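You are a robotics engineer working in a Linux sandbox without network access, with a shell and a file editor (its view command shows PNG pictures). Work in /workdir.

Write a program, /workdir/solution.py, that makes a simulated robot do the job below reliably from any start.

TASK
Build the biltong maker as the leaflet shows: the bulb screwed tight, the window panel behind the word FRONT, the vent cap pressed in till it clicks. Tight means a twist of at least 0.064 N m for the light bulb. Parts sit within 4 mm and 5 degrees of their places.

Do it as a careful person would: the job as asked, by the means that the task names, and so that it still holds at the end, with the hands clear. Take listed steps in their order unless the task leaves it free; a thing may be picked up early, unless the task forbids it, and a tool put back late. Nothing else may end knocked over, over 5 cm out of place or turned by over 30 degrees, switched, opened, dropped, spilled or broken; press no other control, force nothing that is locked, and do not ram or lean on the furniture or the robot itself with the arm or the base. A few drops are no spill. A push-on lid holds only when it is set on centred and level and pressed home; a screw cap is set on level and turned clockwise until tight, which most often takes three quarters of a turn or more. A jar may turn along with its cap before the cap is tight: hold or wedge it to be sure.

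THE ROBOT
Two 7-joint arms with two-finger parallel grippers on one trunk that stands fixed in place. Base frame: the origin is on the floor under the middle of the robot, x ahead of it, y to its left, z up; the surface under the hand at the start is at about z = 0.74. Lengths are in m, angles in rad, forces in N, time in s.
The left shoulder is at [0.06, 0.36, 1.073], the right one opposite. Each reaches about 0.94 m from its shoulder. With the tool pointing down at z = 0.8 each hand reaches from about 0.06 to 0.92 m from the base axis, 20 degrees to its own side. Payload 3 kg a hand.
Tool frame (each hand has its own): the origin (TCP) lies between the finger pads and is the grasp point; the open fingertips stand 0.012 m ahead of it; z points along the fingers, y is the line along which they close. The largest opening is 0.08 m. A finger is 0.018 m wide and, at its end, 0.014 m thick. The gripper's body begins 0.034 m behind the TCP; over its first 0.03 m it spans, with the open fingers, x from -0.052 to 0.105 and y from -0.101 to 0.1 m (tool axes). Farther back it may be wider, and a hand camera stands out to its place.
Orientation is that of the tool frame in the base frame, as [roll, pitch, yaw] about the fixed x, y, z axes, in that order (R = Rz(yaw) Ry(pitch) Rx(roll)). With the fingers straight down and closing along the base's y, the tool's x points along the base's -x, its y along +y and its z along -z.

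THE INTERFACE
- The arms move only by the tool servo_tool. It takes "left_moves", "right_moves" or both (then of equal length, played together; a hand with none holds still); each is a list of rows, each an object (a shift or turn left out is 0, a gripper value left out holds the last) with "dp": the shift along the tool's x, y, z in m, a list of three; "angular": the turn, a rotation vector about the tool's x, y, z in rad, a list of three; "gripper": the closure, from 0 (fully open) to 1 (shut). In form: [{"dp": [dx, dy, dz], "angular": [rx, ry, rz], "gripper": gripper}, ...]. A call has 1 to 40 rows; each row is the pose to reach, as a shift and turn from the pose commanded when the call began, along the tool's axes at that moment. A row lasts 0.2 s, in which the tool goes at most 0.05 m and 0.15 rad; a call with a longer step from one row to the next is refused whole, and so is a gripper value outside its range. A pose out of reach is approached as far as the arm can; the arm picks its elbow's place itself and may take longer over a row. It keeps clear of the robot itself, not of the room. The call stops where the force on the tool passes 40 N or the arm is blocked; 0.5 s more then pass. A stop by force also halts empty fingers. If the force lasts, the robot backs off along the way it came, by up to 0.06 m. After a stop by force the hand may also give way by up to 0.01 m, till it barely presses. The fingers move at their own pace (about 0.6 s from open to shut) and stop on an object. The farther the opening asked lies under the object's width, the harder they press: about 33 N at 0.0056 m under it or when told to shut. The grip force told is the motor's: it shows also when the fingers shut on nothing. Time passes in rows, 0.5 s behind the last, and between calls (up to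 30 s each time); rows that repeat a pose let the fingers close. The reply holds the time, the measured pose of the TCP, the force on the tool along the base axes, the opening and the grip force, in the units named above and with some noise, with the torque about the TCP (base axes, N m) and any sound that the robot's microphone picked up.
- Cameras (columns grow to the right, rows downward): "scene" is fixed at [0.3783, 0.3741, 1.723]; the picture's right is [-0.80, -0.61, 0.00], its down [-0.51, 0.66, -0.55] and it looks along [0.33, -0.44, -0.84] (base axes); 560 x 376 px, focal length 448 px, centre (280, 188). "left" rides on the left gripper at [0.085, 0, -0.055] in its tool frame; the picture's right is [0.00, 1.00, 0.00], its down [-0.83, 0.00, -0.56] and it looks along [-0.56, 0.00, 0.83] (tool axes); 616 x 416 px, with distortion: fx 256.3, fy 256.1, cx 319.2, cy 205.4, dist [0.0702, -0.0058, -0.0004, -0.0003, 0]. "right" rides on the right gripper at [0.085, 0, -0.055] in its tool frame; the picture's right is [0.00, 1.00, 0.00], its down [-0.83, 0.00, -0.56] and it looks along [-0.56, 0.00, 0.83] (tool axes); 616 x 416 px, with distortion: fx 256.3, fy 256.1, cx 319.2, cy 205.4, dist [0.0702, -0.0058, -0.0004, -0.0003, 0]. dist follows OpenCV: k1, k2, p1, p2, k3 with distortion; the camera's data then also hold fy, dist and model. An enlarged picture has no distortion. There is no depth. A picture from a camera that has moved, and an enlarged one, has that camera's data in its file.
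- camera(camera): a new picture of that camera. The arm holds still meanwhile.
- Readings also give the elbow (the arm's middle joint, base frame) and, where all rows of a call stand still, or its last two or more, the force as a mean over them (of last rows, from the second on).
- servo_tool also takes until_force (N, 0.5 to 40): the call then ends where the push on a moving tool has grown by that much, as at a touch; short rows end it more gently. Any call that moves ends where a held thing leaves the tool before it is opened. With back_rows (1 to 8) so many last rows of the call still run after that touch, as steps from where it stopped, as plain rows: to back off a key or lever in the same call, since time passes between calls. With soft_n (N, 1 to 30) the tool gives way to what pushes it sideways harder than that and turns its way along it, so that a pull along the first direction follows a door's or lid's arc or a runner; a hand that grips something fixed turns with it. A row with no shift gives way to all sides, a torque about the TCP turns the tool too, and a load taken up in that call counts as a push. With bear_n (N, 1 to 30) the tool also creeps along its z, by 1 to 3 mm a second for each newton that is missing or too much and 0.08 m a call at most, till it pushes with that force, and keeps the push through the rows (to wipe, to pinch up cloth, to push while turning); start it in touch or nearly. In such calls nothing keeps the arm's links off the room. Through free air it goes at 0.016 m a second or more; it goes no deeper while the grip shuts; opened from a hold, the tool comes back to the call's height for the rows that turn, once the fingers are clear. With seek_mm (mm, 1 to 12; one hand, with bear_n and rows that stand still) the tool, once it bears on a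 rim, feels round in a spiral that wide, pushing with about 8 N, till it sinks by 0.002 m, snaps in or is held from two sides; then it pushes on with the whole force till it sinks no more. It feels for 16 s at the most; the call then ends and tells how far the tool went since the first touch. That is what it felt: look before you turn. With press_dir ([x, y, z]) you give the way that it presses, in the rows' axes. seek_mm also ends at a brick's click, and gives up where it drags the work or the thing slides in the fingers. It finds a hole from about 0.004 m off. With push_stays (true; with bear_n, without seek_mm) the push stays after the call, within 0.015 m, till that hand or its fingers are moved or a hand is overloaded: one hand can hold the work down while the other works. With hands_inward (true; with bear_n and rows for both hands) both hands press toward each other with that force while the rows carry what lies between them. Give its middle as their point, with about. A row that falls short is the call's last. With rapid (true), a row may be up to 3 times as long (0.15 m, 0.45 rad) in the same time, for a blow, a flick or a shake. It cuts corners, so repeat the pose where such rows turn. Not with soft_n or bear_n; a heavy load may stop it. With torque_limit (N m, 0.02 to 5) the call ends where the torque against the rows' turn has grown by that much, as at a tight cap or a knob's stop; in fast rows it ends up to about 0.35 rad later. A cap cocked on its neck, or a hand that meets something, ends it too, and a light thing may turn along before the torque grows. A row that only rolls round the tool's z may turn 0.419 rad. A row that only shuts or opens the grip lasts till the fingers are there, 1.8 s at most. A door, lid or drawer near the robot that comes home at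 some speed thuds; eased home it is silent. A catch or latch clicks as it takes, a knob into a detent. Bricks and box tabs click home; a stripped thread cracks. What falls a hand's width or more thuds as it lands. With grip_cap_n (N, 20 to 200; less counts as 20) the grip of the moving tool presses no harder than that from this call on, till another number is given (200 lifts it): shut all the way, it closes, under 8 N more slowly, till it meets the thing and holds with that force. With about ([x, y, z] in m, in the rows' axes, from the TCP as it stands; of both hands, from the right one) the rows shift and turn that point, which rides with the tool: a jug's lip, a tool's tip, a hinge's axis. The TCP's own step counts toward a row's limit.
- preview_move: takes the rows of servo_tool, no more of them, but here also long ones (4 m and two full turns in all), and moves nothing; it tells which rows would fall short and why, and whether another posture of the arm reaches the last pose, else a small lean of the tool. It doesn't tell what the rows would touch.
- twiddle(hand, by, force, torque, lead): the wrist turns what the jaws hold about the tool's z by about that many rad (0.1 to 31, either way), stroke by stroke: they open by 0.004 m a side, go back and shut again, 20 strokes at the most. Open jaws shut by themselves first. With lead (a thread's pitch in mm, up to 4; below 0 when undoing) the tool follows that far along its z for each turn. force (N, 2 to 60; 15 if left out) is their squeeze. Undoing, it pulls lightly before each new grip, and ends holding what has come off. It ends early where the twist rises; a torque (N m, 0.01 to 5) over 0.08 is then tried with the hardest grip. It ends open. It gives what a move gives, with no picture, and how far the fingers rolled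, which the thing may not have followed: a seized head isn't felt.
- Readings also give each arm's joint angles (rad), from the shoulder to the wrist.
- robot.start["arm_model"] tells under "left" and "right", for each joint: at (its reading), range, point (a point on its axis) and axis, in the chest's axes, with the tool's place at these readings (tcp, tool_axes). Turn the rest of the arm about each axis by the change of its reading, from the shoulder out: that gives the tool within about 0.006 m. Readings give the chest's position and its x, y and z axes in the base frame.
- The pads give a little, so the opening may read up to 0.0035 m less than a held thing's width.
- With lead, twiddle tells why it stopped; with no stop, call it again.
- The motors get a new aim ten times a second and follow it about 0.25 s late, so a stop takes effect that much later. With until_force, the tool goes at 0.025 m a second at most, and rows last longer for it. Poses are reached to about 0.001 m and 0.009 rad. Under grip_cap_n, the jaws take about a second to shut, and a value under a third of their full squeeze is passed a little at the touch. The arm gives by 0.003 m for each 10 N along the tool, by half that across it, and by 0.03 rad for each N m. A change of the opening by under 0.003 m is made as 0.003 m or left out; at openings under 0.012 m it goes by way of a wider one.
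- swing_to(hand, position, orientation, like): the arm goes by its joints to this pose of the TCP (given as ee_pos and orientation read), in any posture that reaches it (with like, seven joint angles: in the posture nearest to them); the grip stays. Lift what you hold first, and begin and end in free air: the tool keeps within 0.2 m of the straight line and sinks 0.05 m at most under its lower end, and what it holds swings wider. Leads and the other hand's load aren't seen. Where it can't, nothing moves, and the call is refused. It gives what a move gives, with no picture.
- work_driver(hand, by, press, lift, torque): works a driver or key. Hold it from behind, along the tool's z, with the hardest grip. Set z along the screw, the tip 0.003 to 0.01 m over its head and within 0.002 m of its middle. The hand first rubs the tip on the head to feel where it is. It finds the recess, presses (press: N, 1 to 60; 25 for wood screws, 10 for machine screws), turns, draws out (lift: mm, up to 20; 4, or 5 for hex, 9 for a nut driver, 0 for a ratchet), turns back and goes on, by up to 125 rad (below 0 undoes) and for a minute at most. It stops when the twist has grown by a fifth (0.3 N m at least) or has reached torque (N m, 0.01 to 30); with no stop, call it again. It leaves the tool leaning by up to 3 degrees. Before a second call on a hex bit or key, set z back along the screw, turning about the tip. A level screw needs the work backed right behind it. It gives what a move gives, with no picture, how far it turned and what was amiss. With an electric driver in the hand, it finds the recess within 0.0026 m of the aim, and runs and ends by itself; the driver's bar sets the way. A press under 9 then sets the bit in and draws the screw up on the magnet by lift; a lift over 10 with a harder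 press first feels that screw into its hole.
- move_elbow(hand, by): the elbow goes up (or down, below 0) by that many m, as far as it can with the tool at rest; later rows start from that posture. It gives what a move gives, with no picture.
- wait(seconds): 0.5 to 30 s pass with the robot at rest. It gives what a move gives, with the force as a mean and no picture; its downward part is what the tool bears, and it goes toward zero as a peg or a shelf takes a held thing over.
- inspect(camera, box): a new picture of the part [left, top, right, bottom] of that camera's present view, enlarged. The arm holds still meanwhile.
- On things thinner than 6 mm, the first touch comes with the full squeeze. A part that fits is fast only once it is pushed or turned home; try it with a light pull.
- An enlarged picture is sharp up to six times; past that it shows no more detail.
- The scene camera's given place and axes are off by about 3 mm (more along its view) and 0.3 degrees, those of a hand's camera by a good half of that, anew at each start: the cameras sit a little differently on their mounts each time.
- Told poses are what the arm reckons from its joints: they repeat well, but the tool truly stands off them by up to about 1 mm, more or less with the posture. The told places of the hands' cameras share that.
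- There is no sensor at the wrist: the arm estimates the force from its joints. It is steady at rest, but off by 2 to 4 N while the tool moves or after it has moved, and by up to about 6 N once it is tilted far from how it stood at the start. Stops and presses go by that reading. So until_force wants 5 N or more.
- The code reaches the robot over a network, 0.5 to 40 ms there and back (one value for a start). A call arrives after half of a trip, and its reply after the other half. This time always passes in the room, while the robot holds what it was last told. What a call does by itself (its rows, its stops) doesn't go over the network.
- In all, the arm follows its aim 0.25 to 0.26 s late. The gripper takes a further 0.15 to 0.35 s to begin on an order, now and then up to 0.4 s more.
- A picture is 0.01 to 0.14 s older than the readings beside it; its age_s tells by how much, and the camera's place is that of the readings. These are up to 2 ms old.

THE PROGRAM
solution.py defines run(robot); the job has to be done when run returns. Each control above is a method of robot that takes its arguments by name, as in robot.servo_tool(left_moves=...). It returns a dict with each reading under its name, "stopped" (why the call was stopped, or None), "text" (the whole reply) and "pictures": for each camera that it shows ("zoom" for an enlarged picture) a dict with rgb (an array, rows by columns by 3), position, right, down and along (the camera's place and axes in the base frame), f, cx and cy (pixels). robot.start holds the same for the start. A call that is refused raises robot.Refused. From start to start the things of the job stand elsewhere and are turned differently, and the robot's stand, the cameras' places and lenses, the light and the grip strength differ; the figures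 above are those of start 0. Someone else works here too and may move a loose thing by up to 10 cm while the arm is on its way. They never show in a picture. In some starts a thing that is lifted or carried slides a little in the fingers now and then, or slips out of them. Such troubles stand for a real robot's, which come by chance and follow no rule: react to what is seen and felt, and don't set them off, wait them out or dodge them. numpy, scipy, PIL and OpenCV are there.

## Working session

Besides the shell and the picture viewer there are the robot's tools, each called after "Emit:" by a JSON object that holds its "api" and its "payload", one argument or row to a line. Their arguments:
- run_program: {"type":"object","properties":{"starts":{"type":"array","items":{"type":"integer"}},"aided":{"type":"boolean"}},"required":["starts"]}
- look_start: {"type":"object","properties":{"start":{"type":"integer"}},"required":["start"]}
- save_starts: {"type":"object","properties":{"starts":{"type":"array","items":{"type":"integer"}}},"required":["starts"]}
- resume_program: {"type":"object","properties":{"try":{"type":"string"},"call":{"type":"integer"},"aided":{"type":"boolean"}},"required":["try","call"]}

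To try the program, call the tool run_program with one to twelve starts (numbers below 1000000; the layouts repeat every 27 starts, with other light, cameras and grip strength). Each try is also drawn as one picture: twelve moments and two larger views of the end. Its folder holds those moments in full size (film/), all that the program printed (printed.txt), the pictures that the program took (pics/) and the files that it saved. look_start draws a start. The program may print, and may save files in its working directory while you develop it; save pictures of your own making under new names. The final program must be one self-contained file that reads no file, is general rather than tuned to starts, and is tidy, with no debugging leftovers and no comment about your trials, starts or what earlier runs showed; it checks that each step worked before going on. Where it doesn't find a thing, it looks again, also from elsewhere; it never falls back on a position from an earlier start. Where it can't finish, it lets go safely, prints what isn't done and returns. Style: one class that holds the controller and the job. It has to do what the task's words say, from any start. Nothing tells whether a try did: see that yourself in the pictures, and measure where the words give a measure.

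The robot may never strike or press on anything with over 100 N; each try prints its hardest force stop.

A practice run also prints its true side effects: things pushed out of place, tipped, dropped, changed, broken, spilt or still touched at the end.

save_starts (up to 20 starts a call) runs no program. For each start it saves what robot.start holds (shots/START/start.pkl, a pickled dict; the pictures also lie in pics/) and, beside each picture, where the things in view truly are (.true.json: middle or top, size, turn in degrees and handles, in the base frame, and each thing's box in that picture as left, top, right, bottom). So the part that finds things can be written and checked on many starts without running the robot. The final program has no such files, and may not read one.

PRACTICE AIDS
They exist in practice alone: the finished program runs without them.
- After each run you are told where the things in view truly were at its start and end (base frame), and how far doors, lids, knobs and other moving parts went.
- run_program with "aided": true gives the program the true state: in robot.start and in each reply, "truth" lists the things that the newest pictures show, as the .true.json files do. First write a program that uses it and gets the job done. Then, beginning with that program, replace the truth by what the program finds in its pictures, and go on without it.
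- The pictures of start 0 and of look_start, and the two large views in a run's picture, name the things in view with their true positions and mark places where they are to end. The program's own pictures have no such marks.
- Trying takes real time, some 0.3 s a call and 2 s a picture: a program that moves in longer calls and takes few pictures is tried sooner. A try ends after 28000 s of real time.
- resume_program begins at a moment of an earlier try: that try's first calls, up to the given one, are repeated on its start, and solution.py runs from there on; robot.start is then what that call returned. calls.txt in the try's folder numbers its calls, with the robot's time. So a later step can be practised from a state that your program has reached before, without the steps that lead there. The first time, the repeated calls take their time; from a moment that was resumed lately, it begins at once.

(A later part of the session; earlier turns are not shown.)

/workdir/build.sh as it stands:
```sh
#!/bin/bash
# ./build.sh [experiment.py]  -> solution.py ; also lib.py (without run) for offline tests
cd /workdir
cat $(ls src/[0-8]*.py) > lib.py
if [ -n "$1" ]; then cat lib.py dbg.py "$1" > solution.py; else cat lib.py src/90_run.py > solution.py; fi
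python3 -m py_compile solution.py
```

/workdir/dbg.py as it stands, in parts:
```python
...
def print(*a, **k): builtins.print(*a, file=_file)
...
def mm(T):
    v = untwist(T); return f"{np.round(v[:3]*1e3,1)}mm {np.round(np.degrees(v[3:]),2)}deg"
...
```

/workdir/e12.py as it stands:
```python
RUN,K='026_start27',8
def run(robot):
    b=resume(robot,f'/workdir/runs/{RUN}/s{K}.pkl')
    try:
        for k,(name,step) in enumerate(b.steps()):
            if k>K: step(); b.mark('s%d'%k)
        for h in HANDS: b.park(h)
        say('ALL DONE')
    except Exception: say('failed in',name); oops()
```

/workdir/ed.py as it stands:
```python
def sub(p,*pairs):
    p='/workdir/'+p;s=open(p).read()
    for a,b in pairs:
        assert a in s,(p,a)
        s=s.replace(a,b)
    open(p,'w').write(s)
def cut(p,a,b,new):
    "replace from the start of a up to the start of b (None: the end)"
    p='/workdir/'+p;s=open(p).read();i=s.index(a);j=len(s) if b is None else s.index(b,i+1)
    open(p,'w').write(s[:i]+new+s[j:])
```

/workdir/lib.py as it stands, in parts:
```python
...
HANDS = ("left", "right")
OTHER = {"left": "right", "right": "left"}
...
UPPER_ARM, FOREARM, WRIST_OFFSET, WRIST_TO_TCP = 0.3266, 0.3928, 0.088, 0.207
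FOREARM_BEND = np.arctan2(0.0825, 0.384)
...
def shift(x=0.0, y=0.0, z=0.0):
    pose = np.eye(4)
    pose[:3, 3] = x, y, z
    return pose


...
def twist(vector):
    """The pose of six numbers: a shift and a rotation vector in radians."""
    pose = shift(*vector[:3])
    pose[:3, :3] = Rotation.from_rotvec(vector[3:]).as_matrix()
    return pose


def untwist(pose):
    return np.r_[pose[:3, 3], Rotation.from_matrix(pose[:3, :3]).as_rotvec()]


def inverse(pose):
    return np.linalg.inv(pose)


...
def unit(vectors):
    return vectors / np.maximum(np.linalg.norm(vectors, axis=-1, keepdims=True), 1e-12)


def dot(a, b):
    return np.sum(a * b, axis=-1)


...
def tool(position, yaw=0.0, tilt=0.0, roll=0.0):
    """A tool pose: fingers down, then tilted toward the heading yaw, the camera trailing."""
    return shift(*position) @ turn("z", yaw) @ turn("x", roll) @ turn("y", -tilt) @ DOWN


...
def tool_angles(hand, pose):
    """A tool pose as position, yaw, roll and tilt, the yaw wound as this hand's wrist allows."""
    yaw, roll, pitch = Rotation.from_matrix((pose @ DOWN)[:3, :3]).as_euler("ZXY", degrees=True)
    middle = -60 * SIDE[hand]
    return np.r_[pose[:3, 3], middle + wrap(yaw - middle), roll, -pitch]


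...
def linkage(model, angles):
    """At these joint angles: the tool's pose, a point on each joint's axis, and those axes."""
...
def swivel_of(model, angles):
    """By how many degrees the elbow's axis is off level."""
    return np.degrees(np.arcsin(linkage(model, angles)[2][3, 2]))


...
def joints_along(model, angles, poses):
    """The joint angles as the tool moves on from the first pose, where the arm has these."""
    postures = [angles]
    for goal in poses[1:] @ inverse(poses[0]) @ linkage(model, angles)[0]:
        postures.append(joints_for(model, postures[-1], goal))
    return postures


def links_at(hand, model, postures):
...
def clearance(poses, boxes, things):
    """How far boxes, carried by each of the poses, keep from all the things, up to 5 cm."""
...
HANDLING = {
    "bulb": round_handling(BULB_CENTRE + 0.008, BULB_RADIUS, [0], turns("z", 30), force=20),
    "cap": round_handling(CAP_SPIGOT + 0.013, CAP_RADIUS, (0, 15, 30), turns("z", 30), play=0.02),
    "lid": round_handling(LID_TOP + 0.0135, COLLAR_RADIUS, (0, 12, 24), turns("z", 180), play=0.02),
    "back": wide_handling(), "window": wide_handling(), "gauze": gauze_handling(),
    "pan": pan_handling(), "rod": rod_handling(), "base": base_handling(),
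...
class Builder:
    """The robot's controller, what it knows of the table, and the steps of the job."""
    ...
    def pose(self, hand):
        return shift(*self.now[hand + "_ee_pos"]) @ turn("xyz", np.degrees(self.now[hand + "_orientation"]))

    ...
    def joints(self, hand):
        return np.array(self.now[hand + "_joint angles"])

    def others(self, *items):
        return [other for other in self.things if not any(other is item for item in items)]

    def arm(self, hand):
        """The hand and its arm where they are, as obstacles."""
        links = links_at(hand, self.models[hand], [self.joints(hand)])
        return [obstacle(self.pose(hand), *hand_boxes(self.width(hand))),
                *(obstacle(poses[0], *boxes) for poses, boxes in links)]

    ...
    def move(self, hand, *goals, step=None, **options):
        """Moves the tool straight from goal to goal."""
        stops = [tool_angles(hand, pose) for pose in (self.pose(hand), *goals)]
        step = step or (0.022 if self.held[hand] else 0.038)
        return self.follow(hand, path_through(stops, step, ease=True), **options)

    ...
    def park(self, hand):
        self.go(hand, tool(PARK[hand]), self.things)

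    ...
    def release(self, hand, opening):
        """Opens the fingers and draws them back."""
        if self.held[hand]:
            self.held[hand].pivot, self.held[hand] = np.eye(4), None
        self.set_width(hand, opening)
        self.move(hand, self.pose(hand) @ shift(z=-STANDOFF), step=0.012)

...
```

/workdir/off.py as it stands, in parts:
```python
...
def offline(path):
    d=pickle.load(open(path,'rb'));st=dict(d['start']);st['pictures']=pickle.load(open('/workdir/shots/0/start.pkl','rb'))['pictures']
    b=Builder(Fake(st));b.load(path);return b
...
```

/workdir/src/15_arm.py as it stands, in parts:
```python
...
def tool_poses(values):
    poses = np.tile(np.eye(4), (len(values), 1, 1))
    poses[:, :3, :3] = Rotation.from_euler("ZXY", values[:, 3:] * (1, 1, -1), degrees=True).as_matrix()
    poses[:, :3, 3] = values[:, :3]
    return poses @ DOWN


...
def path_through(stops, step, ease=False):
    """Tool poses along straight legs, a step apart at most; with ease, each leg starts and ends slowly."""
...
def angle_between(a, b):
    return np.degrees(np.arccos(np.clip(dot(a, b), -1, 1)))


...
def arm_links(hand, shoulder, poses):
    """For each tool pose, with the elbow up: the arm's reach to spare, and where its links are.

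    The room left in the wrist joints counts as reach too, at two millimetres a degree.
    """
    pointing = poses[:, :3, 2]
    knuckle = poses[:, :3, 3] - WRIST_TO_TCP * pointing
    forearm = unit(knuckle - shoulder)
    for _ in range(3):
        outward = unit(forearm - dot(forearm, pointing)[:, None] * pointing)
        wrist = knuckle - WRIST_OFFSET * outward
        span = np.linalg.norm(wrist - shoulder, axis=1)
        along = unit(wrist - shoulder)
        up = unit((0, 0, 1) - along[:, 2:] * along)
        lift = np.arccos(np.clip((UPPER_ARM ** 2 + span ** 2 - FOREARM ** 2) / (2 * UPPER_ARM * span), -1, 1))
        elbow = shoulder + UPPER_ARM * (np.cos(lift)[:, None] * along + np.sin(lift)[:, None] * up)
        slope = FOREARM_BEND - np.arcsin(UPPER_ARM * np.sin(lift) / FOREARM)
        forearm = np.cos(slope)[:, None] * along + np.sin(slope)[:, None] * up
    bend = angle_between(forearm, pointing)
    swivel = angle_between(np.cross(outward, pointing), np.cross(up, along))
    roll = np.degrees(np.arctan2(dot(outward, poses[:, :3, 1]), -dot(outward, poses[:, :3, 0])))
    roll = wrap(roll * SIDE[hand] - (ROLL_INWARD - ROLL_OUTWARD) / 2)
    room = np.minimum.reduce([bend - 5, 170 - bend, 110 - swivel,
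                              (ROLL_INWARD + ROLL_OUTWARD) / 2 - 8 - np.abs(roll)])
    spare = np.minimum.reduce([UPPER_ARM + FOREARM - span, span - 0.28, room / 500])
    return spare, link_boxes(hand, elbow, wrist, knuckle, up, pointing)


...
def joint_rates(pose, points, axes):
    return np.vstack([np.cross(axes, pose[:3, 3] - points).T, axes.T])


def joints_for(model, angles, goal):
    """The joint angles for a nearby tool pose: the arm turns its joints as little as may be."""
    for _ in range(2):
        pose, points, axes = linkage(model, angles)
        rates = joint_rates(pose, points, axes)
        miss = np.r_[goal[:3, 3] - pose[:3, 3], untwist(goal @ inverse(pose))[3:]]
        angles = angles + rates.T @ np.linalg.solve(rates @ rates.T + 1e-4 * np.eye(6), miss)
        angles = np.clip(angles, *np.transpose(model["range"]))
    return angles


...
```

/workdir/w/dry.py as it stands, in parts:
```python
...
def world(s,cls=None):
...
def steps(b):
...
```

```bash
cd /workdir && grep -v "^    \|^  File" runs/028_start27/log.txt | sed 's/  */ /g; s/\[ /[/g' | cut -c1-170
```

```text
PLAN rod cost 0.23 right [0, 0, 8, 90, 0, 0] spin 0 cpu 3.2
 [233] swing left sw 3 dq 0.01
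 [234] swing left sw 7 dq 0.03
 [237] t=637 go left [0.52 0.33 1.22 0. 0. -0. ] elbow y 0.37 sw -1 cpu 0.5
 [239] t=642 go right [0.52 0.14 0.82 90. 0. -0. ] elbow y -0.18 sw 8 cpu 0.3
 [240] fit1 rod [0.5208 0.1407 0.7461] ypr [0.2 -0. 0. ] q 0.69 moved [0.8 0.7 0.1]mm [0. 0. 0.2]deg
 [248] t=660 go right [0.66 -0.12 1.03 90.35 -0.01 0.02] elbow y -0.30 sw 3 cpu 0.5
 [253] t=669 go left [0.48 -0.07 1.03 -15. 0. 65. ] elbow y 0.11 sw 46 cpu 0.4
 [254] fit2 rod [0.6619 -0.1187 1.0222] ypr [0.4 0.05 0.02] q 0.58 moved [0.7 0.4 0.2]mm [0.02 -0.04 0.12]deg
 [254] fit2 base [0.6956 -0.1194 0.7406] ypr [0.45 -0.01 0.02] q 0.53 moved [-0.9 -0.4 -0. ]mm [0. -0. 0.1]deg
 [254] fit2 gauze [0.6965 -0.2272 0.7525] ypr [0.45 -0.01 -0.4 ] q 0.30 moved [-0.7 -0.4 -0. ]mm [0.96 -0. 0.1 ]deg
 [254] fit2 gauze [0.6948 -0.0117 0.7526] ypr [-179.55 0.01 0.06] q 0.38 moved [1.1 0.4 -0. ]mm [0.26 0. 0.1 ]deg
 [256] insert -> True [0.1 0.8 -0.1]mm [-0. -0.41 -0.17]deg
 [260] fit3 rod [0.6597 -0.1181 0.9718] ypr [0.2 -0.41 -0.35] q 0.65 moved [-1. -0.2 0.3]mm [-0.37 0.01 -0.09]deg
 [260] fit3 base [0.6936 -0.1187 0.7406] ypr [0.46 -0.01 0.02] q 0.25 moved [-2. 0.8 0. ]mm [-0. 0. 0.01]deg
 [260] fit3 gauze [0.6944 -0.2264 0.7526] ypr [0.46 -0.01 -0.06] q 0.25 moved [-2. 0.8 0. ]mm [0.34 0. 0.01]deg
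 [260] fit3 gauze [0.6927 -0.0109 0.7527] ypr [-179.54 0.01 -0.09] q 0.54 moved [2. -0.8 0. ]mm [-0.16 -0. 0.01]deg
CONFIRM rod [1.2 0.9 0.1 -0.4 -0.4 -0.3]
==== s9 call 260 t=681
PLAN rod cost 0.00 right [0, 0, 4, 90, 0, 0] spin 0 cpu 3.3
 [263] t=691 go left [0.52 0.33 1.22 0. 0. -0. ] elbow y 0.32 sw 8 cpu 0.4
 [265] t=695 go right [0.49 -0.1 0.83 83.14 0. -0. ] elbow y -0.29 sw 2 cpu 0.2
 [266] fit4 rod [0.4891 -0.1043 0.7601] ypr [-7.02 0. -0. ] q 0.65 moved [0.1 -0.8 0. ]mm [-0. -0. -0.16]deg
 [273] t=711 go right [0.69 -0.12 1.03 90.46 -0.01 0.02] elbow y -0.30 sw 3 cpu 0.3
 [278] t=719 go left [0.51 -0.07 1.03 -15. 0. 65. ] elbow y 0.38 sw -30 cpu 0.3
 [279] fit5 rod [0.6935 -0.1186 1.0225] ypr [0.41 0.1 -0.27] q 0.55 moved [-0.3 0.7 0.7]mm [-0.1 0.01 0.02]deg
 [279] fit5 base [0.6941 -0.1189 0.7406] ypr [0.47 -0.01 0.02] q 0.34 moved [0.5 -0.2 -0. ]mm [0. 0. 0.01]deg
 [279] fit5 gauze [0.695 -0.2266 0.7526] ypr [0.47 -0.01 -0.11] q 0.31 moved [0.5 -0.2 -0. ]mm [-0.04 0. 0.01]deg
 [279] fit5 gauze [0.6932 -0.0111 0.7527] ypr [-179.53 0.01 -0.41] q 0.27 moved [-0.5 0.2 0. ]mm [-0.31 -0. 0.01]deg
 [281] servo_tool right: STOP=stopped in row 32 (right hand): the force on the tool changed by as much as F=[-1.1, 1.8, 1.1] w=0.0106 []
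 [281] insert -> True [0.9 0.3 -0.5]mm [-0.07 -0.01 -0.06]deg
 [285] fit6 rod [0.6942 -0.1193 0.9714] ypr [0.31 -0. 0.01] q 0.59 moved [-0.9 -0.1 0.2]mm [0.05 0.01 -0.11]deg
 [285] fit6 base [0.6941 -0.1189 0.7406] ypr [0.47 -0.01 0.02] q 0.00 moved [0. -0. 0.]mm [0. -0. -0.]deg
 [285] fit6 gauze [0.695 -0.2266 0.7526] ypr [0.47 -0.01 0.38] q 0.43 moved [0. 0. -0.]mm [0.49 0. 0. ]deg
 [285] fit6 gauze [0.6932 -0.0111 0.7527] ypr [-179.53 0.01 -0.19] q 0.29 moved [-0. -0. 0.]mm [0.21 -0. 0. ]deg
CONFIRM rod [0.1 -0.3 -0.3 -0. 0. -0.2]
==== s10 call 285 t=732
PLAN lid cost 0.00 right [0, 0, 32, 0, 0, 0] spin 0 cpu 0.3
 [287] t=738 go right [0.71 -0.43 0.84 3.26 -0. 0.01] elbow y -0.37 sw -4 cpu 0.3
 [288] fit7 lid [0.708 -0.429 0.7406] ypr [3.08 -0.01 -0. ] q 0.59 moved [-1.2 -1.5 0. ]mm [-0. -0. -0.18]deg
 [295] t=757 go right [0.69 -0.12 1.06 0.47 0.02 0.01] elbow y -0.29 sw -1 cpu 0.5
failed in the lid
Traceback (most recent call last):
RuntimeError: the left elbow finds no clear way
```

```bash
cd /workdir && cat w/dry.py; head -30 w/refit.py; ls shots | tr '\n' ' '
```

```text
"plans all steps on the true layouts, moving nothing"
from refit import *
MISS={1:(.745,.03),10:(.795,-.12),11:(.795,.03),12:(.745,-.02),22:(.695,.03),24:(.695,-.12)}
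def world(s,cls=None):
    T={}
    for f in glob.glob(f'/workdir/shots/{s}/pics/*.true.json'):
        for t in json.load(open(f))['things']: T[(t['name'],tuple(t['centre']))]=t
    g=lambda n:sorted([t for k,t in T.items() if k[0]==n],key=lambda t:t['centre'][1])
    st=pickle.load(open(f'/workdir/shots/{s}/start.pkl','rb'));b=(cls or Builder)(Fake(st));b.calls=0
    P=lambda t,z,dy=90:shift(*t['centre'][:2],z)@turn('z',wrap(t['yaw']+dy,180))
    bx,by=MISS.get(s) or g('grooved base')[0]['centre'][:2]
    b.base=thing('base',shift(bx,by,TABLE));b.things=[b.base]
    for n,k,z in(('vented lid','lid',0),('drip pan','pan',0),('light bulb','bulb',.004),('vent cap','cap',0)):
        b.things.append(thing(k,P(g(n)[0],TABLE+z)))
    rest=P(g('rod rest')[0],TABLE) if g('rod rest') else shift(bx-.168,by,TABLE)
    b.things.append(thing('rest',rest));rods=[thing('rod',P(t,t['centre'][2])) for t in g('hanging rod')]
    for x in(0,-.035,.035):
        p=rest@shift(x,0,ROD_ON_REST)
        if len(rods)<3 and all(np.linalg.norm(r.pose[:3,3]-p[:3,3])>.01 for r in rods): rods.append(thing('rod',p))
    b.things+=rods
    H=P(g('back panel')[0],TABLE,0)@shift(0,-0.078-0.0035,0);h=thing('holder',H);b.things.append(h)
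    for i,k in enumerate(('gauze','window','gauze','back')): b.things.append(thing(k,H@shift(0,SLOT_PITCH*(i-1.5),SLOT_FLOOR)@turn('x',-1.7)))
    b.room.append(obstacle(np.eye(4),box((-1,2),(by+.645,2),(0,2)),*[box((bx+.18+l,2),(by-.5,by),(0,TABLE+z)) for l,z in((0,.1),(.02,.2),(.04,.28))]))
    b.room.append(obstacle(b.all_of('bulb')[0].pose,*disc_boxes(0.02,(-0.004,0.02))))
    b.views=(bx,by);return b
def plan_view(views,name,h,grid):
    bx,by=views
    return ((grid[...,0]>bx-.257)&(np.abs(grid[...,1]-by)<.655))*1.
import off;off.plan_view=plan_view
class Done(Exception): pass
class Dry(Builder):
    verbose=False
    def install(self,item,entry,path,*a):
        way=entry+path(np.eye(4));p=Builder.__mro__[1].plan(self,item,way,self.others(item));self.last=p
        if self.verbose is True or self.verbose==item.kind:
            how=HANDLING[item.kind];oth=self.others(item)
            for nm,h,Ps in(('take',p.giver,np.array([item.pose@p.first,*(lifting(item)@p.first)])),('put',p.hand,np.array(way)@p.spin@p.grip)):
                m=self.margins(h,Ps,how.opening,oth);print('   ',item.kind,nm,h,[np.round(x*1e3).astype(int).tolist() for x in m])
            print('    palm',clearance((item.pose@p.first)[None],hand_boxes(how.opening)[:5],[item]),np.round(tool_angles('right',p.first),3),np.round(tool_angles('right',p.grip),3))
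        item.pose=way[-1]@p.spin;item.seat=inverse(self.base.pose)@item.pose
        raise Done
def _fetch(self,item,entry,path):
    try: self.install(item,entry,lambda g:path)
    except Done: pass
    item.seat=None;raise Done
Dry.fetch=_fetch
def _aside(self,rod,place):
    self.last=self.plan(rod,[place],self.others(rod));self.note+=f' as{np.round(place[:2,3],2)}{self.last.cost:.1f}';rod.pose=place
def _drag(self,goal):
    self.last=self.plan(self.base,[goal],self.others(self.base));self.note+=f' drag{np.round((goal-self.base.pose)[:2,3]*1e3)}{self.last.cost:.1f}';self.base.pose=goal
Dry.lay_aside=_aside;Dry.drag_base=_drag;Dry.note=''
Dry.plan=Builder.__mro__[1].plan
def dry(s,verbose=False,prep=None):
    b=world(s,Dry);b.verbose=verbose;out=[]
    if prep: prep(b)
    for name,f in steps(b):
        try: f()
        except Done: pass
        except RuntimeError as e: out.append(name+' FAIL');continue
        p=b.last;out.append(f"{name} {p.giver[0]}{p.hand[0] if p.hand!=p.giver else ' '}{p.cost:4.1f}")
    print(f'{s:2d}',np.round(b.base.pose[:2,3],3),'|'.join(out),b.note,flush=True)
def steps(b):
    A=lambda k,i=0:b.all_of(k)[i];free=A('pan').pose
    yield 'room',b.make_room
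    yield 'bulb',lambda:b.screw_bulb(A('bulb'))
    yield 'pan',lambda:b.lay_pan(A('pan'))
    yield from [('back',lambda:b.stand_wide(A('back'))),('win',lambda:b.stand_wide(A('window'))),
       ('gR',lambda:b.stand_gauze(A('gauze'),-1)),('gL',lambda:b.stand_gauze(A('gauze',1),1))]
    for r,n in zip(b.rods_by_distance(),(1,0,-1)): yield 'r',lambda:b.hang_rod(r,n)
    yield 'lid',lambda:b.put_lid(A('lid'))
    yield 'cap',lambda:b.press_cap(A('cap'))
if __name__=='__main__':
    for s in map(int,sys.argv[1:]): dry(s,len(sys.argv)==2)
"load a logged fit: views, loose, fixed, mounts"
import sys,pickle,glob,json
sys.path.insert(0,'/workdir')
from off import *
import viz
from PIL import Image
def pics(run): return sorted(glob.glob(run+'/pics/*zoom.png'))
def load_fit(run,n):
    d=pickle.load(open(f'{run}/fits/{n:03d}.pkl','rb'));P=pics(run);V=[]
    J=[json.load(open(p[:-3]+'json')) for p in P]
    for v in d['views']:
        told=v['tool']@v['lens']
        k=min(range(len(P)),key=lambda k:np.linalg.norm(np.array(J[k]['position'])-told[:3,3])+abs(J[k]['f']-v['focal'])+abs(J[k]['cx']-.5-v['centre'][0])+1e-7*abs(k-v.get('n',0)))
        rgb=np.array(Image.open(P[k]).convert('RGB'))
        w=SimpleNamespace(**v);w.colour=np.log(cv2.GaussianBlur(rgb.astype(np.float32),(0,0),0.6)+8);w.hands=[fat(h) for h in v['hands']];w.rgb=rgb
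        V.append(w)
    return V,[(fat(i),s) for i,s in d['loose']],[fat(o) for o in d['fixed']],d['mounts']
def draw(V,items,others=(),out='/workdir/w/a.png',cols=3,scale=1):
    ims=[]
    for v in V:
        im=overlay(v,items,others);ims.append(cv2.resize(im,None,fx=scale,fy=scale,interpolation=cv2.INTER_AREA))
    viz.sheet(out,ims,cols)
0 1 10 11 12 13 14 15 16 17 18 19 2 20 21 22 23 24 25 26 3 4 5 6 7 8 9 
```

```bash
cd /workdir && cat > w/sim.py <<'E'
"runs the real steps on a kinematic robot with perfect vision"
from dry import world,plan_view
from off import *
import off,time
off.plan_view=plan_view
off.fit=lambda *a,**k:None
_B=Builder.__mro__[1]
class Sim(_B):
    log=False
    def __init__(s,robot):
        super().__init__(robot);s.now['stopped']=None;s.calls=0;s.notes=[];s.swings=0;s.worst={};s.step=''
    def say(s,*a):
        if s.log: builtins.print('   ',*a)
    def watch(s,h,postures):
        things=s.others(s.held[h])+s.room+s.arm(OTHER[h])
        g=min(clearance(p,b,things).min() for p,b in links_at(h,s.models[h],postures))
        if g<s.worst.get(s.step,(1,))[0]: s.worst[s.step]=(g,h,s.calls)
    def call(s,name,**a):
        s.calls+=1;n=s.now=dict(s.now);n['stopped']=None;n['text']='click';n['sounds']=['click']
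        if name=='servo_tool':
            for h in HANDS:
                rows=a.get(h+'_moves')
                if not rows: continue
                A=s.pose(h);P=[A];prev=np.eye(4)
                assert len(rows)<=40
                for r in rows:
                    D=twist(np.r_[r.get('dp',[0,0,0]),r.get('angular',[0,0,0])]);e=untwist(inverse(prev)@D);prev=D
                    assert np.linalg.norm(e[:3])<=0.05 and np.linalg.norm(e[3:])<=0.15,e
                    P.append(A@D)
                    if 'gripper' in r: n[h+'_width']=max(0.08*(1-r['gripper']),s.target if r['gripper']==1 else 0)
                m=s.models[h];Q=joints_along(m,s.joints(h),np.array(P));s.watch(h,Q)
                T=A@inverse(linkage(m,Q[0])[0])@linkage(m,Q[-1])[0]
                err=untwist(inverse(P[-1])@T)
                if np.linalg.norm(err[:3])<.002 and np.linalg.norm(err[3:])<.02: T=P[-1]
                else: s.notes.append(f'short {s.step} {h} {mm(inverse(P[-1])@T)}')
                n[h+'_joint angles']=Q[-1].tolist();n[h+'_ee_pos']=T[:3,3].tolist();n[h+'_orientation']=Rotation.from_matrix(T[:3,:3]).as_euler('xyz').tolist()
                n['t']+=.2*len(rows)+.5
        elif name=='swing_to':
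            h=a['hand'];s.swings+=1;s.watch(h,[np.array(a['like'])]);n[h+'_joint angles']=a['like'];n['t']+=1.5;s.say('swing',h,round(swivel_of(s.models[h],s.joints(h))))
        elif name=='twiddle': n['stopped']='the twist at the wrist rose to the torque asked for'
        for h,i in s.held.items():
            if i: i.pose=s.pose(h)@inverse(i.pivot)
        return n
    def look(s,*a,**k): s.calls+=1
    def refit(s,views,*loose,**k):
        for i,_ in loose: i.quality=.6;i.spread=np.zeros(6)
        return True
    def grasp(s,hand,item,grip,*a,**k):
        s.target=HANDLING[item.kind].width-.001;return super().grasp(hand,item,grip,*a,**k)
    def go(s,hand,goal,things):
        s.say('go',hand,np.round(tool_angles(hand,s.pose(hand)),2),'->',np.round(tool_angles(hand,goal),2));t=time.process_time()
        super().go(hand,goal,things);sw=swivel_of(s.models[hand],s.joints(hand));s.say('   sw',round(sw),np.round(s.joints(hand),2),'cpu',round(time.process_time()-t,1))
    def vantage(s,*a,**k):
        r=super().vantage(*a,**k);s.say('vantage cost',round(r[1],2));return r
    def plan(s,*a,**k):
        return super().plan(*a,**k)
    def confirm(s,hand,item,seat,*a,**k):
        item.pose=shift(z=(s.base.pose@seat)[2,3]-item.pose[2,3])@item.pose
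        P=item.pose;s.release(hand,HANDLING[item.kind].opening);item.pose=P
        found=inverse(s.base.pose)@item.pose
        item.seat=min(seat@HANDLING[item.kind].spins,key=lambda p:np.abs(p-found).sum());item.pose=s.base.pose@item.seat
off.print=lambda *a,**k:None
def sim(s,log=(),stop=99):
    t=time.process_time();b=world(s,Sim);res='ok'
    for h in HANDS:
        x,y,z=b.pose(h)[:3,3];b.move(h,tool((max(x,.5),y,z+.02)),tool((max(x,.55),min(y,.3),1.2)))
    for k,(name,f) in enumerate(b.steps()):
        if k==0: continue
        if k>stop: break
        b.step=k;b.log=k in log
        try: f()
        except RuntimeError as e: res=f'FAIL {k} {e}';break
    else:
        b.step=13
        try:
            for h in HANDS: b.park(h)
        except RuntimeError as e: res=f'FAIL park {e}'
    tight={k:(round(g*1e3),h[0]) for k,(g,h,c) in b.worst.items() if g<0.002}
    builtins.print(f'{s:2d}',np.round(b.base.pose[:2,3],3),res,'calls',b.calls,'swings',b.swings,f't {b.now["t"]:.0f} cpu {time.process_time()-t:.0f}',tight,b.notes[:3],flush=True)
    return b
if __name__=='__main__':
    a=sys.argv[1:]
    if '-' in a: sim(int(a[0]),list(map(int,a[2:])))
    else:
        for s in map(int,a): sim(s)
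E
cd w && export OMP_NUM_THREADS=1 OPENBLAS_NUM_THREADS=1 && (timeout 550 python3 sim.py 0 1 2 3 > s1.txt 2>&1 & timeout 550 python3 sim.py 4 5 6 7 > s2.txt 2>&1; wait; cat s1.txt s2.txt | cut -c1-330)
```

```text
 0 [ 0.695 -0.12 ] FAIL 2 the left elbow finds no clear way calls 51 swings 2 t 96 cpu 8 {} ['short 2 left [-0.  -0.1 -0.1]mm [ 0.05 -0.01 22.56]deg']
 1 [0.745 0.03 ] FAIL 2 the right hand fell short of its goal calls 42 swings 6 t 74 cpu 12 {} ['short 2 right [23.3 10.   7. ]mm [-2.66  6.17  0.  ]deg']
 2 [ 0.695 -0.12 ] FAIL 2 the left elbow finds no clear way calls 50 swings 2 t 93 cpu 21 {} ['short 2 left [0.3 0.1 0.1]mm [0.02 0.01 7.12]deg']
 3 [ 0.695 -0.12 ] FAIL 2 the left elbow finds no clear way calls 36 swings 2 t 66 cpu 6 {} ['short 2 right [-2.8  0.7  0.3]mm [ 0.08  0.02 -0.  ]deg', 'short 2 left [0.2 0.1 0. ]mm [0.01 0.01 3.8 ]deg']
 4 [ 0.719 -0.07 ] FAIL 2 the left elbow finds no clear way calls 50 swings 4 t 95 cpu 8 {} ['short 2 left [-0.3 -0.3 -0. ]mm [ 0.04 -0.06 29.1 ]deg', 'short 2 left [-0.  -0.  -0.1]mm [0.02 0.   1.28]deg']
 5 [ 0.695 -0.12 ] FAIL 8 the left hand fell short of its goal calls 217 swings 35 t 424 cpu 25 {4: (-111, 'r'), 6: (-4, 'r')} ['short 1 left [-1.7 -1.4 -0.3]mm [ 0.04 -0.11 -0.  ]deg', 'short 2 left [2.3 1.4 0.1]mm [-0.04  0.11  0.  ]deg', 'short 2 left [ 0.1  0.3 -0.4]mm [ 0.02 -0.05  8.06]deg']
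 6 [0.769 0.03 ] FAIL 10 the right hand fell short of its goal calls 268 swings 27 t 534 cpu 27 {} ['short 8 right [6.4 1.  7.1]mm [-0.7   0.17 -0.32]deg', 'short 8 right [-0.8 -2.3  0. ]mm [-0. -0.  0.]deg', 'short 8 right [-1.7  2.4 -2.3]mm [ 0.03 -0.47  0.03]deg']
 7 [ 0.775 -0.07 ] FAIL 6 the left hand fell short of its goal calls 148 swings 7 t 276 cpu 14 {} ['short 6 left [10.9 -4.6  4.2]mm [ 1.22  2.91 -0.  ]deg']
```

```bash
cd /workdir/w && export OMP_NUM_THREADS=1 OPENBLAS_NUM_THREADS=1; python3 sim.py 0 - 2 | cut -c1-200; python3 sim.py 1 - 2 | cut -c1-200; python3 sim.py 7 - 6 | cut -c1-200
```

```text
    go left [  0.52   0.14   0.82 -90.    -0.    -0.  ] -> [ 0.52  0.33  1.22  0.    0.   -0.  ]
       sw 0 [ 0.09 -0.31 -0.02  2.02 -0.01  1.43  0.07] cpu 0.1
    go right [ 0.6  -0.62  0.82 -0.   -0.   -0.  ] -> [ 0.59  0.09  0.87 11.    0.   -0.  ]
       sw 1 [ 0.67  0.7   0.04  1.57 -0.03  0.87  0.53] cpu 0.1
    go right [ 0.59  0.09  0.85 11.   -0.   -0.  ] -> [ 0.7  -0.12  0.95  0.    0.   -0.  ]
       sw -2 [ 0.41  0.52 -0.06  1.66  0.04  0.96  0.34] cpu 0.2
    vantage cost 1.4
    go left [ 0.52  0.33  1.22  0.    0.   -0.  ] -> [ 0.45  0.04  0.96  0.    0.   41.  ]
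       sw 1 [ 0.04 -0.04  0.65  2.52 -1.41  0.42  1.97] cpu 0.3
    vantage cost 2.46
    go left [ 0.45  0.04  0.96  0.    0.   41.  ] -> [  0.48  -0.2    0.89 -15.     0.    53.  ]
    swing left -14
    swing left -28
 0 [ 0.695 -0.12 ] FAIL 2 the left elbow finds no clear way calls 51 swings 2 t 96 cpu 8 {} ['short 2 left [-0.  -0.1 -0.1]mm [ 0.05 -0.01 22.56]deg']
    go left [  0.54   0.38   0.82 -90.    -0.    -0.  ] -> [  0.57   0.24   0.87 -13.     0.    -0.  ]
       sw -3 [ 0.04  0.25  0.18  2.33 -0.08  0.56  0.06] cpu 0.8
    go left [  0.57   0.24   0.85 -13.     0.    -0.  ] -> [ 0.74  0.03  0.95  0.    0.   -0.  ]
       sw -8 [ 0.33  0.83  0.18  1.16 -0.14  1.17  0.51] cpu 0.2
    vantage cost 1.43
    go right [ 0.55 -0.23  1.2   0.    0.   -0.  ] -> [ 0.56 -0.13  1.01 40.    0.   29.  ]
       sw 0 [ 0.39 -0.06  0.08  2.48  0.48  0.26 -0.67] cpu 0.1
    vantage cost 2.41
    go right [ 0.56 -0.13  1.01 40.    0.   29.  ] -> [ 0.53  0.01  0.89  5.    0.   53.  ]
    swing right -23
    swing right -16
    swing right -9
    swing right 0
 1 [0.745 0.03 ] FAIL 2 the right hand fell short of its goal calls 42 swings 6 t 74 cpu 12 {} ['short 2 right [23.3 10.   7. ]mm [-2.66  6.17  0.  ]deg']
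    go left [  0.71  -0.05   1.04 -90.    -0.5   15.  ] -> [ 0.71  0.19  1.   -6.   -1.7  60.  ]
 7 [ 0.775 -0.07 ] FAIL 6 the left hand fell short of its goal calls 148 swings 7 t 276 cpu 15 {} ['short 6 left [10.9 -4.6  4.2]mm [ 1.22  2.91 -0.  ]deg']
```

```bash
cd /workdir && python3 - <<'E'
from ed import *
sub('src/15_arm.py',
("""    forearm = unit(knuckle - shoulder)
    for _ in range(3):
        outward = unit(forearm - dot(forearm, pointing)[:, None] * pointing)
        wrist""","""    wrist, forearm = knuckle, unit(knuckle - shoulder - (0, 0, UPPER_ARM))
    for _ in range(4):
        outward = knuckle - wrist + FOREARM * forearm
        outward = unit(outward - dot(outward, pointing)[:, None] * pointing)
        wrist"""),
("""    bend = angle_between(forearm, pointing)
""","""    bend = np.degrees(np.arctan2(dot(forearm, outward), dot(forearm, pointing)))
"""),
("""        angles = angles + rates.T @ np.linalg.solve(rates @ rates.T + 1e-4 * np.eye(6), miss)
        angles = np.clip(angles, *np.transpose(model["range"]))
""","""        for _ in range(2):
            step = rates.T @ np.linalg.solve(rates @ rates.T + 1e-4 * np.eye(6), miss)
            allowed = np.clip(angles + step, *np.transpose(model["range"]))
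            rates[:, allowed != angles + step] = 0
        angles = allowed
"""))
E
./build.sh e12.py; cat > w/t3.py <<'E'
from off import *
b=offline('/workdir/runs/026_start27/s8.pkl')
rng=np.random.default_rng(0)
def ik(m,q,goal):
    for _ in range(60):
        pose,pts,ax=linkage(m,q);J=np.vstack([joint_rates(pose,pts,ax),np.r_[np.cross(ax[:3],ax[3])[:,2],0,0,0,0]])
        e=np.r_[goal[:3,3]-pose[:3,3],untwist(goal@inverse(pose))[3:],-ax[3,2]]
        if np.abs(e).max()<1e-4: return q
        d=J.T@np.linalg.solve(J@J.T+1e-5*np.eye(7),e);q=q+d*min(1,.3/np.abs(d).max())
h='left';m=b.models[h];n=0
for k in range(4000):
    v=np.r_[rng.uniform(.45,.7),rng.uniform(-.3,.3),rng.uniform(.85,1.25),rng.uniform(-90,30),0,rng.uniform(20,70)]
    P=tool_poses(v[None]);sp,L=arm_links(h,b.shoulders[h],P)
    if not 0.01<sp[0]<0.06: continue
    q=np.array([.09,-.31,-.02,2.02,0,1.43,.07]);S=tool_angles(h,linkage(m,q)[0])
    for g in path_through([S,np.r_[v[:5],0],v],.05):
        q=ik(m,q,g)
        if q is None: break
    n+=1
    if q is None: print(np.round(v,2),round(sp[0],3),'none')
    else:
        T=links_at(h,m,[q]);print(np.round(v,2),round(sp[0],3),np.round(np.degrees(q[3:])),np.round([np.linalg.norm(a[0][0]@(-.1,.1,-.3*i,1)-c[0][0]@(-.1,.1,-.3*i,1))*1e3 for i,(a,c) in enumerate(zip(L,T))]))
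    if n>28: break
E
cd w; python3 t3.py
```

```text
[  0.49   0.22   1.07 -54.03   0.    41.13] 0.024 [154.  57.  29. -85.] [52.  3.]
[ 0.62 -0.07  0.9  -3.42  0.   46.27] 0.052 [106. -87.  24. 112.] [84. 22.]
[  0.65  -0.16   1.2  -82.97   0.    36.81] 0.054 none
[  0.55  -0.18   0.89 -20.36   0.    34.93] 0.058 [102. -57.  17.  78.] [68. 22.]
[  0.62  -0.18   1.23 -46.19   0.    25.27] 0.039 none
[ 0.58  0.26  0.88 10.96  0.   23.33] 0.043 [140. -57.   8.  72.] [80. 26.]
[  0.68  -0.27   1.18 -40.15   0.    61.49] 0.046 none
[  0.45  -0.08   0.88 -11.69   0.    33.69] 0.052 [127. -76.  19. 106.] [83. 25.]
[ 0.63  0.27  0.9  13.77  0.   22.97] 0.057 [134. -39.  13.  58.] [51. 16.]
[ 0.55 -0.04  1.05 27.18  0.   58.78] 0.021 [113. -69.  64. 120.] [48. 13.]
[ 0.67 -0.15  0.91 -9.59  0.   55.73] 0.049 [ 87. -95.  26. 115.] [86. 21.]
[  0.5    0.02   1.06 -79.33   0.    69.1 ] 0.05 [ 139.  102.   48. -131.] [62. 14.]
[  0.53  -0.19   1.12 -66.59   0.    48.88] 0.057 [109.  51.  15. -60.] [63. 13.]
[ 0.55  0.22  1.04 19.51  0.   58.3 ] 0.036 [147. -99.  33. 124.] [76. 18.]
[ 0.61 -0.    0.92 -9.15  0.   35.9 ] 0.045 [118. -70.  13.  87.] [88. 27.]
[  0.59  -0.18   1.17 -31.34   0.    69.43] 0.021 none
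[  0.58   0.15   1.22 -32.86   0.    63.19] 0.026 [135.  83.   3. -84.] [123.  15.]
[ 0.67  0.05  0.87 -4.62  0.   48.45] 0.022 [ 106. -115.   17.  129.] [118.  25.]
[  0.49  -0.06   1.15 -37.29   0.    49.42] 0.044 [134. -34.   5.  37.] [50. 14.]
[  0.48   0.14   0.96 -67.13   0.    63.15] 0.024 [ 152.  110.   46. -145.] [64. 16.]
[  0.69  -0.18   1.05 -87.12   0.    28.17] 0.027 none
[ 0.68 -0.21  1.09 -6.45  0.   26.83] 0.013 none
[ 0.45  0.05  0.93 27.06  0.   25.37] 0.044 [140. -44.  35. 105.] [40. 12.]
[ 0.56 -0.06  0.94 -0.15  0.   52.19] 0.038 [117. -92.  33. 123.] [74. 18.]
[  0.46  -0.18   1.23 -70.49   0.    62.6 ] 0.044 [114.  72.  13. -78.] [88. 15.]
[  0.55   0.07   1.13 -19.74   0.    56.64] 0.019 [133. -98.   3.  99.] [148.  44.]
[  0.58  -0.02   0.96 -62.5    0.    54.77] 0.033 [ 120.  111.   23. -129.] [99. 22.]
[  0.67  -0.27   0.93 -13.65   0.    59.44] 0.044 none
[  0.6   -0.19   0.9  -29.28   0.    60.78] 0.012 [  90. -133.   18.  141.] [124.  24.]
```

```bash
cd /workdir/w && cat > t4.py <<'E'
from off import *
b=offline('/workdir/runs/026_start27/s8.pkl')
m=b.models['left']
for q in ([0,0,0,1.57,0,1.57,0],[0,0,0,1.57,0,0,0],[0,0,0,1.57,1.57,.5,0]):
    T,p,a=linkage(m,np.array(q));print(np.round(np.c_[p,a],3),np.round(T[:3],3))
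E
python3 t4.py
```

```text
[[ 0.06   0.36   1.073  0.     0.    -1.   ]
 [ 0.06   0.36   1.073 -0.     1.     0.   ]
 [ 0.06   0.36   1.389 -0.     0.    -1.   ]
 [ 0.143  0.36   1.389 -0.     1.     0.   ]
 [ 0.527  0.36   1.472 -1.     0.    -0.001]
 [ 0.527  0.36   1.472 -0.     1.     0.   ]
 [ 0.615  0.36   1.365 -0.002  0.     1.   ]] [[-1.    -0.     0.002  0.615]
 [-0.     1.    -0.     0.36 ]
 [-0.002 -0.    -1.     1.265]]
[[ 0.06   0.36   1.073  0.     0.    -1.   ]
 [ 0.06   0.36   1.073 -0.     1.     0.   ]
 [ 0.06   0.36   1.389 -0.     0.    -1.   ]
 [ 0.143  0.36   1.389 -0.     1.     0.   ]
 [ 0.527  0.36   1.472 -1.     0.    -0.001]
 [ 0.527  0.36   1.472 -0.     1.     0.   ]
 [ 0.634  0.36   1.56  -1.    -0.    -0.001]] [[ 0.001 -0.     1.     0.734]
 [ 0.     1.     0.     0.36 ]
 [-1.     0.     0.001  1.56 ]]
[[ 0.06   0.36   1.073  0.     0.    -1.   ]
 [ 0.06   0.36   1.073 -0.     1.     0.   ]
 [ 0.06   0.36   1.389 -0.     0.    -1.   ]
 [ 0.143  0.36   1.389 -0.     1.     0.   ]
 [ 0.527  0.36   1.472 -1.     0.    -0.001]
 [ 0.527  0.36   1.472  0.001  0.001 -1.   ]
 [ 0.663  0.386  1.472 -0.878  0.479 -0.   ]] [[-0.479  0.001  0.878  0.75 ]
 [-0.878  0.001 -0.479  0.338]
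 [-0.001 -1.     0.     1.472]]
```

```bash
cd /workdir && python3 - <<'E'
from ed import *
sub('src/15_arm.py',("slope = FOREARM_BEND - np.arcsin","slope = -FOREARM_BEND - np.arcsin"),("[bend - 5, 170 - bend,","[bend + 3, 170 - bend,"))
E
./build.sh e12.py; cd w; python3 t3.py
```

```text
[  0.61  -0.14   0.87 -88.02   0.    60.66] 0.027 [  96.   96.   44. -131.] [0. 0.]
[  0.49   0.22   1.07 -54.03   0.    41.13] 0.044 [154.  57.  29. -85.] [0. 0.]
[  0.46  -0.23   1.12 -12.34   0.    50.77] 0.042 [105. -62.  41.  90.] [0. 0.]
[ 0.55  0.3   1.24 -7.73  0.   52.52] 0.033 [149.   1.  13.  -2.] [0. 0.]
[ 0.53 -0.01  1.21 22.09  0.   37.89] 0.054 [109. -40.  65.  84.] [0. 0.]
[  0.59  -0.11   1.09 -49.45   0.    39.58] 0.035 [113.  19.  15. -24.] [0. 0.]
[  0.65  -0.16   1.2  -82.97   0.    36.81] 0.051 none
[  0.55  -0.18   0.89 -20.36   0.    34.93] 0.041 [102. -57.  17.  78.] [0. 0.]
[  0.62  -0.18   1.23 -46.19   0.    25.27] 0.039 none
[ 0.61  0.26  1.03 24.55  0.   44.99] 0.02 [137. -75.  26. 101.] [0. 0.]
[ 0.57 -0.16  1.17 20.82  0.   33.31] 0.058 [ 74. -33.  73.  82.] [0. 0.]
[  0.6   -0.28   1.14 -88.08   0.    57.9 ] 0.053 none
[ 0.58  0.26  0.88 10.96  0.   23.33] 0.022 [140. -57.   8.  72.] [0. 0.]
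[ 0.55  0.19  1.1  25.09  0.   38.47] 0.057 [139. -48.  39.  83.] [0. 0.]
[  0.68  -0.27   1.18 -40.15   0.    61.49] 0.027 none
[  0.45  -0.08   0.88 -11.69   0.    33.69] 0.01 [127. -76.  19. 106.] [0. 0.]
[ 0.63  0.27  0.9  13.77  0.   22.97] 0.031 [134. -39.  13.  58.] [0. 0.]
[ 0.53 -0.14  1.2  15.76  0.   45.54] 0.044 [ 92. -48.  67.  89.] [0. 0.]
[  0.54   0.3    0.98 -68.07   0.    64.  ] 0.053 [ 145.   83.   62. -140.] [0. 0.]
[ 0.65  0.1   1.23 21.09  0.   57.41] 0.047 [111. -63.  48.  88.] [0. 0.]
[  0.49  -0.06   1.21 -22.63   0.    48.92] 0.055 [126. -43.  25.  55.] [0. 0.]
[  0.5    0.02   1.06 -79.33   0.    69.1 ] 0.016 [ 139.  102.   48. -131.] [0. 0.]
[  0.53  -0.19   1.12 -66.59   0.    48.88] 0.035 [109.  51.  15. -60.] [0. 0.]
[ 0.49 -0.07  0.88 -2.89  0.   24.39] 0.049 [123. -47.  22.  84.] [0. 0.]
[  0.68  -0.22   0.88 -81.56   0.    63.44] 0.033 none
[ 0.61 -0.    0.92 -9.15  0.   35.9 ] 0.032 [118. -70.  13.  87.] [0. 0.]
[  0.5    0.28   1.17 -32.25   0.    60.68] 0.03 [157.  78.  16. -87.] [0. 0.]
[  0.55   0.02   0.9  -41.17   0.    20.02] 0.028 [131.  11.  11. -17.] [0. 0.]
[  0.58   0.15   1.22 -32.86   0.    63.19] 0.011 [135.  83.   3. -84.] [0. 0.]
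```

```bash
cd /workdir/w && cat > all.sh <<'E'
#!/bin/bash
export OMP_NUM_THREADS=1 OPENBLAS_NUM_THREADS=1
echo ${@:-$(seq 0 26)} | tr ' ' '\n' | xargs -P2 -n1 python3 ${SIM:-sim.py} > all.txt 2>&1
sort -n all.txt | cut -c1-${W:-260}
E
chmod +x all.sh; ./all.sh
```

```text
                         ~~~^^^
           ^^^^^^^^^^^^^^^^^^^^^^^^^^^^^^^^^^^^^^^^^^^^^^^^^^^^^^^^^^^
         ~^^
    assert np.linalg.norm(e[:3])<=0.05 and np.linalg.norm(e[3:])<=0.15,e
    for s in map(int,a): sim(s)
    try: f()
  File "/workdir/w/sim.py", line 28, in call
  File "/workdir/w/sim.py", line 71, in sim
  File "/workdir/w/sim.py", line 85, in <module>
  File "sol", line 1010, in follow
  File "sol", line 1026, in move
  File "sol", line 1401, in insert
  File "sol", line 1416, in install
  File "sol", line 1507, in stand_gauze
  File "sol", line 1639, in <lambda>
 0 [ 0.695 -0.12 ] ok calls 316 swings 26 t 628 cpu 34 {4: (-11, 'l'), 6: (-12, 'r'), 7: (-3, 'r')} []
AssertionError: [-0.06722224  0.09377215  0.02205416  0.04693065 -0.02620212  0.26030035]
Traceback (most recent call last):
10 [ 0.767 -0.12 ] ok calls 314 swings 25 t 609 cpu 33 {6: (-24, 'r'), 7: (-14, 'l')} []
11 [0.765 0.03 ] ok calls 295 swings 20 t 603 cpu 30 {7: (-18, 'l'), 8: (-16, 'l')} []
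12 [ 0.745 -0.02 ] ok calls 313 swings 41 t 632 cpu 30 {6: (-12, 'r'), 7: (-12, 'r')} ['short 7 right [ 1.2  2.3 -0.1]mm [ 0.08 -0.04  0.  ]deg', 'short 7 right [-1.6 -1.1  0.7]mm [ 0.04  0.05 -0.03]deg', 'short 12 right [ 1.5 -1.3  0.1]mm [-0.03  0.05 -0.02]d
14 [ 0.719 -0.02 ] ok calls 289 swings 27 t 566 cpu 33 {7: (-12, 'l')} []
15 [ 0.767 -0.12 ] ok calls 349 swings 37 t 686 cpu 36 {6: (-10, 'r'), 7: (-19, 'l'), 8: (-6, 'l')} []
16 [ 0.745 -0.02 ] ok calls 299 swings 25 t 607 cpu 29 {6: (-20, 'r'), 7: (-14, 'r')} []
17 [0.695 0.03 ] ok calls 289 swings 21 t 599 cpu 42 {7: (-9, 'l')} []
18 [ 0.745 -0.07 ] FAIL 4 the right hand finds no clear way calls 86 swings 2 t 166 cpu 12 {4: (-109, 'r')} []
19 [ 0.695 -0.02 ] ok calls 265 swings 17 t 535 cpu 30 {7: (-16, 'l')} []
20 [ 0.695 -0.02 ] FAIL 6 the left hand finds no clear way calls 139 swings 9 t 273 cpu 23 {} []
21 [ 0.745 -0.02 ] ok calls 294 swings 34 t 607 cpu 30 {6: (-12, 'r'), 7: (-12, 'r')} ['short 4 left [-1.   2.  -0.6]mm [-0.08  0.05 -0.05]deg', 'short 5 left [ 1.7 -1.6  0.5]mm [0.16 0.06 0.  ]deg', 'short 6 left [-1.5  1.9 -0.4]mm [-0.06 -0.06  0.05]deg']
22 [0.695 0.03 ] ok calls 288 swings 20 t 594 cpu 35 {} []
23 [ 0.745 -0.02 ] ok calls 281 swings 14 t 579 cpu 28 {6: (-25, 'l'), 7: (-11, 'l'), 8: (0, 'l')} []
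24 [ 0.695 -0.12 ] ok calls 294 swings 30 t 594 cpu 33 {4: (-103, 'r'), 7: (-9, 'l')} ['short 8 left [ 1.6 -1.2  0.4]mm [-0.01 -0.29 -0.  ]deg', 'short 9 left [-0.3  1.   1.8]mm [0.18 0.2  0.05]deg', 'short 10 left [-2.6 -0.9 -0.3]mm [ 0.   -0.06  0.17]deg']
25 [ 0.745 -0.02 ] ok calls 295 swings 31 t 606 cpu 30 {6: (-12, 'r'), 7: (-6, 'l')} []
26 [ 0.745 -0.12 ] ok calls 317 swings 29 t 622 cpu 33 {6: (-22, 'r')} []
```

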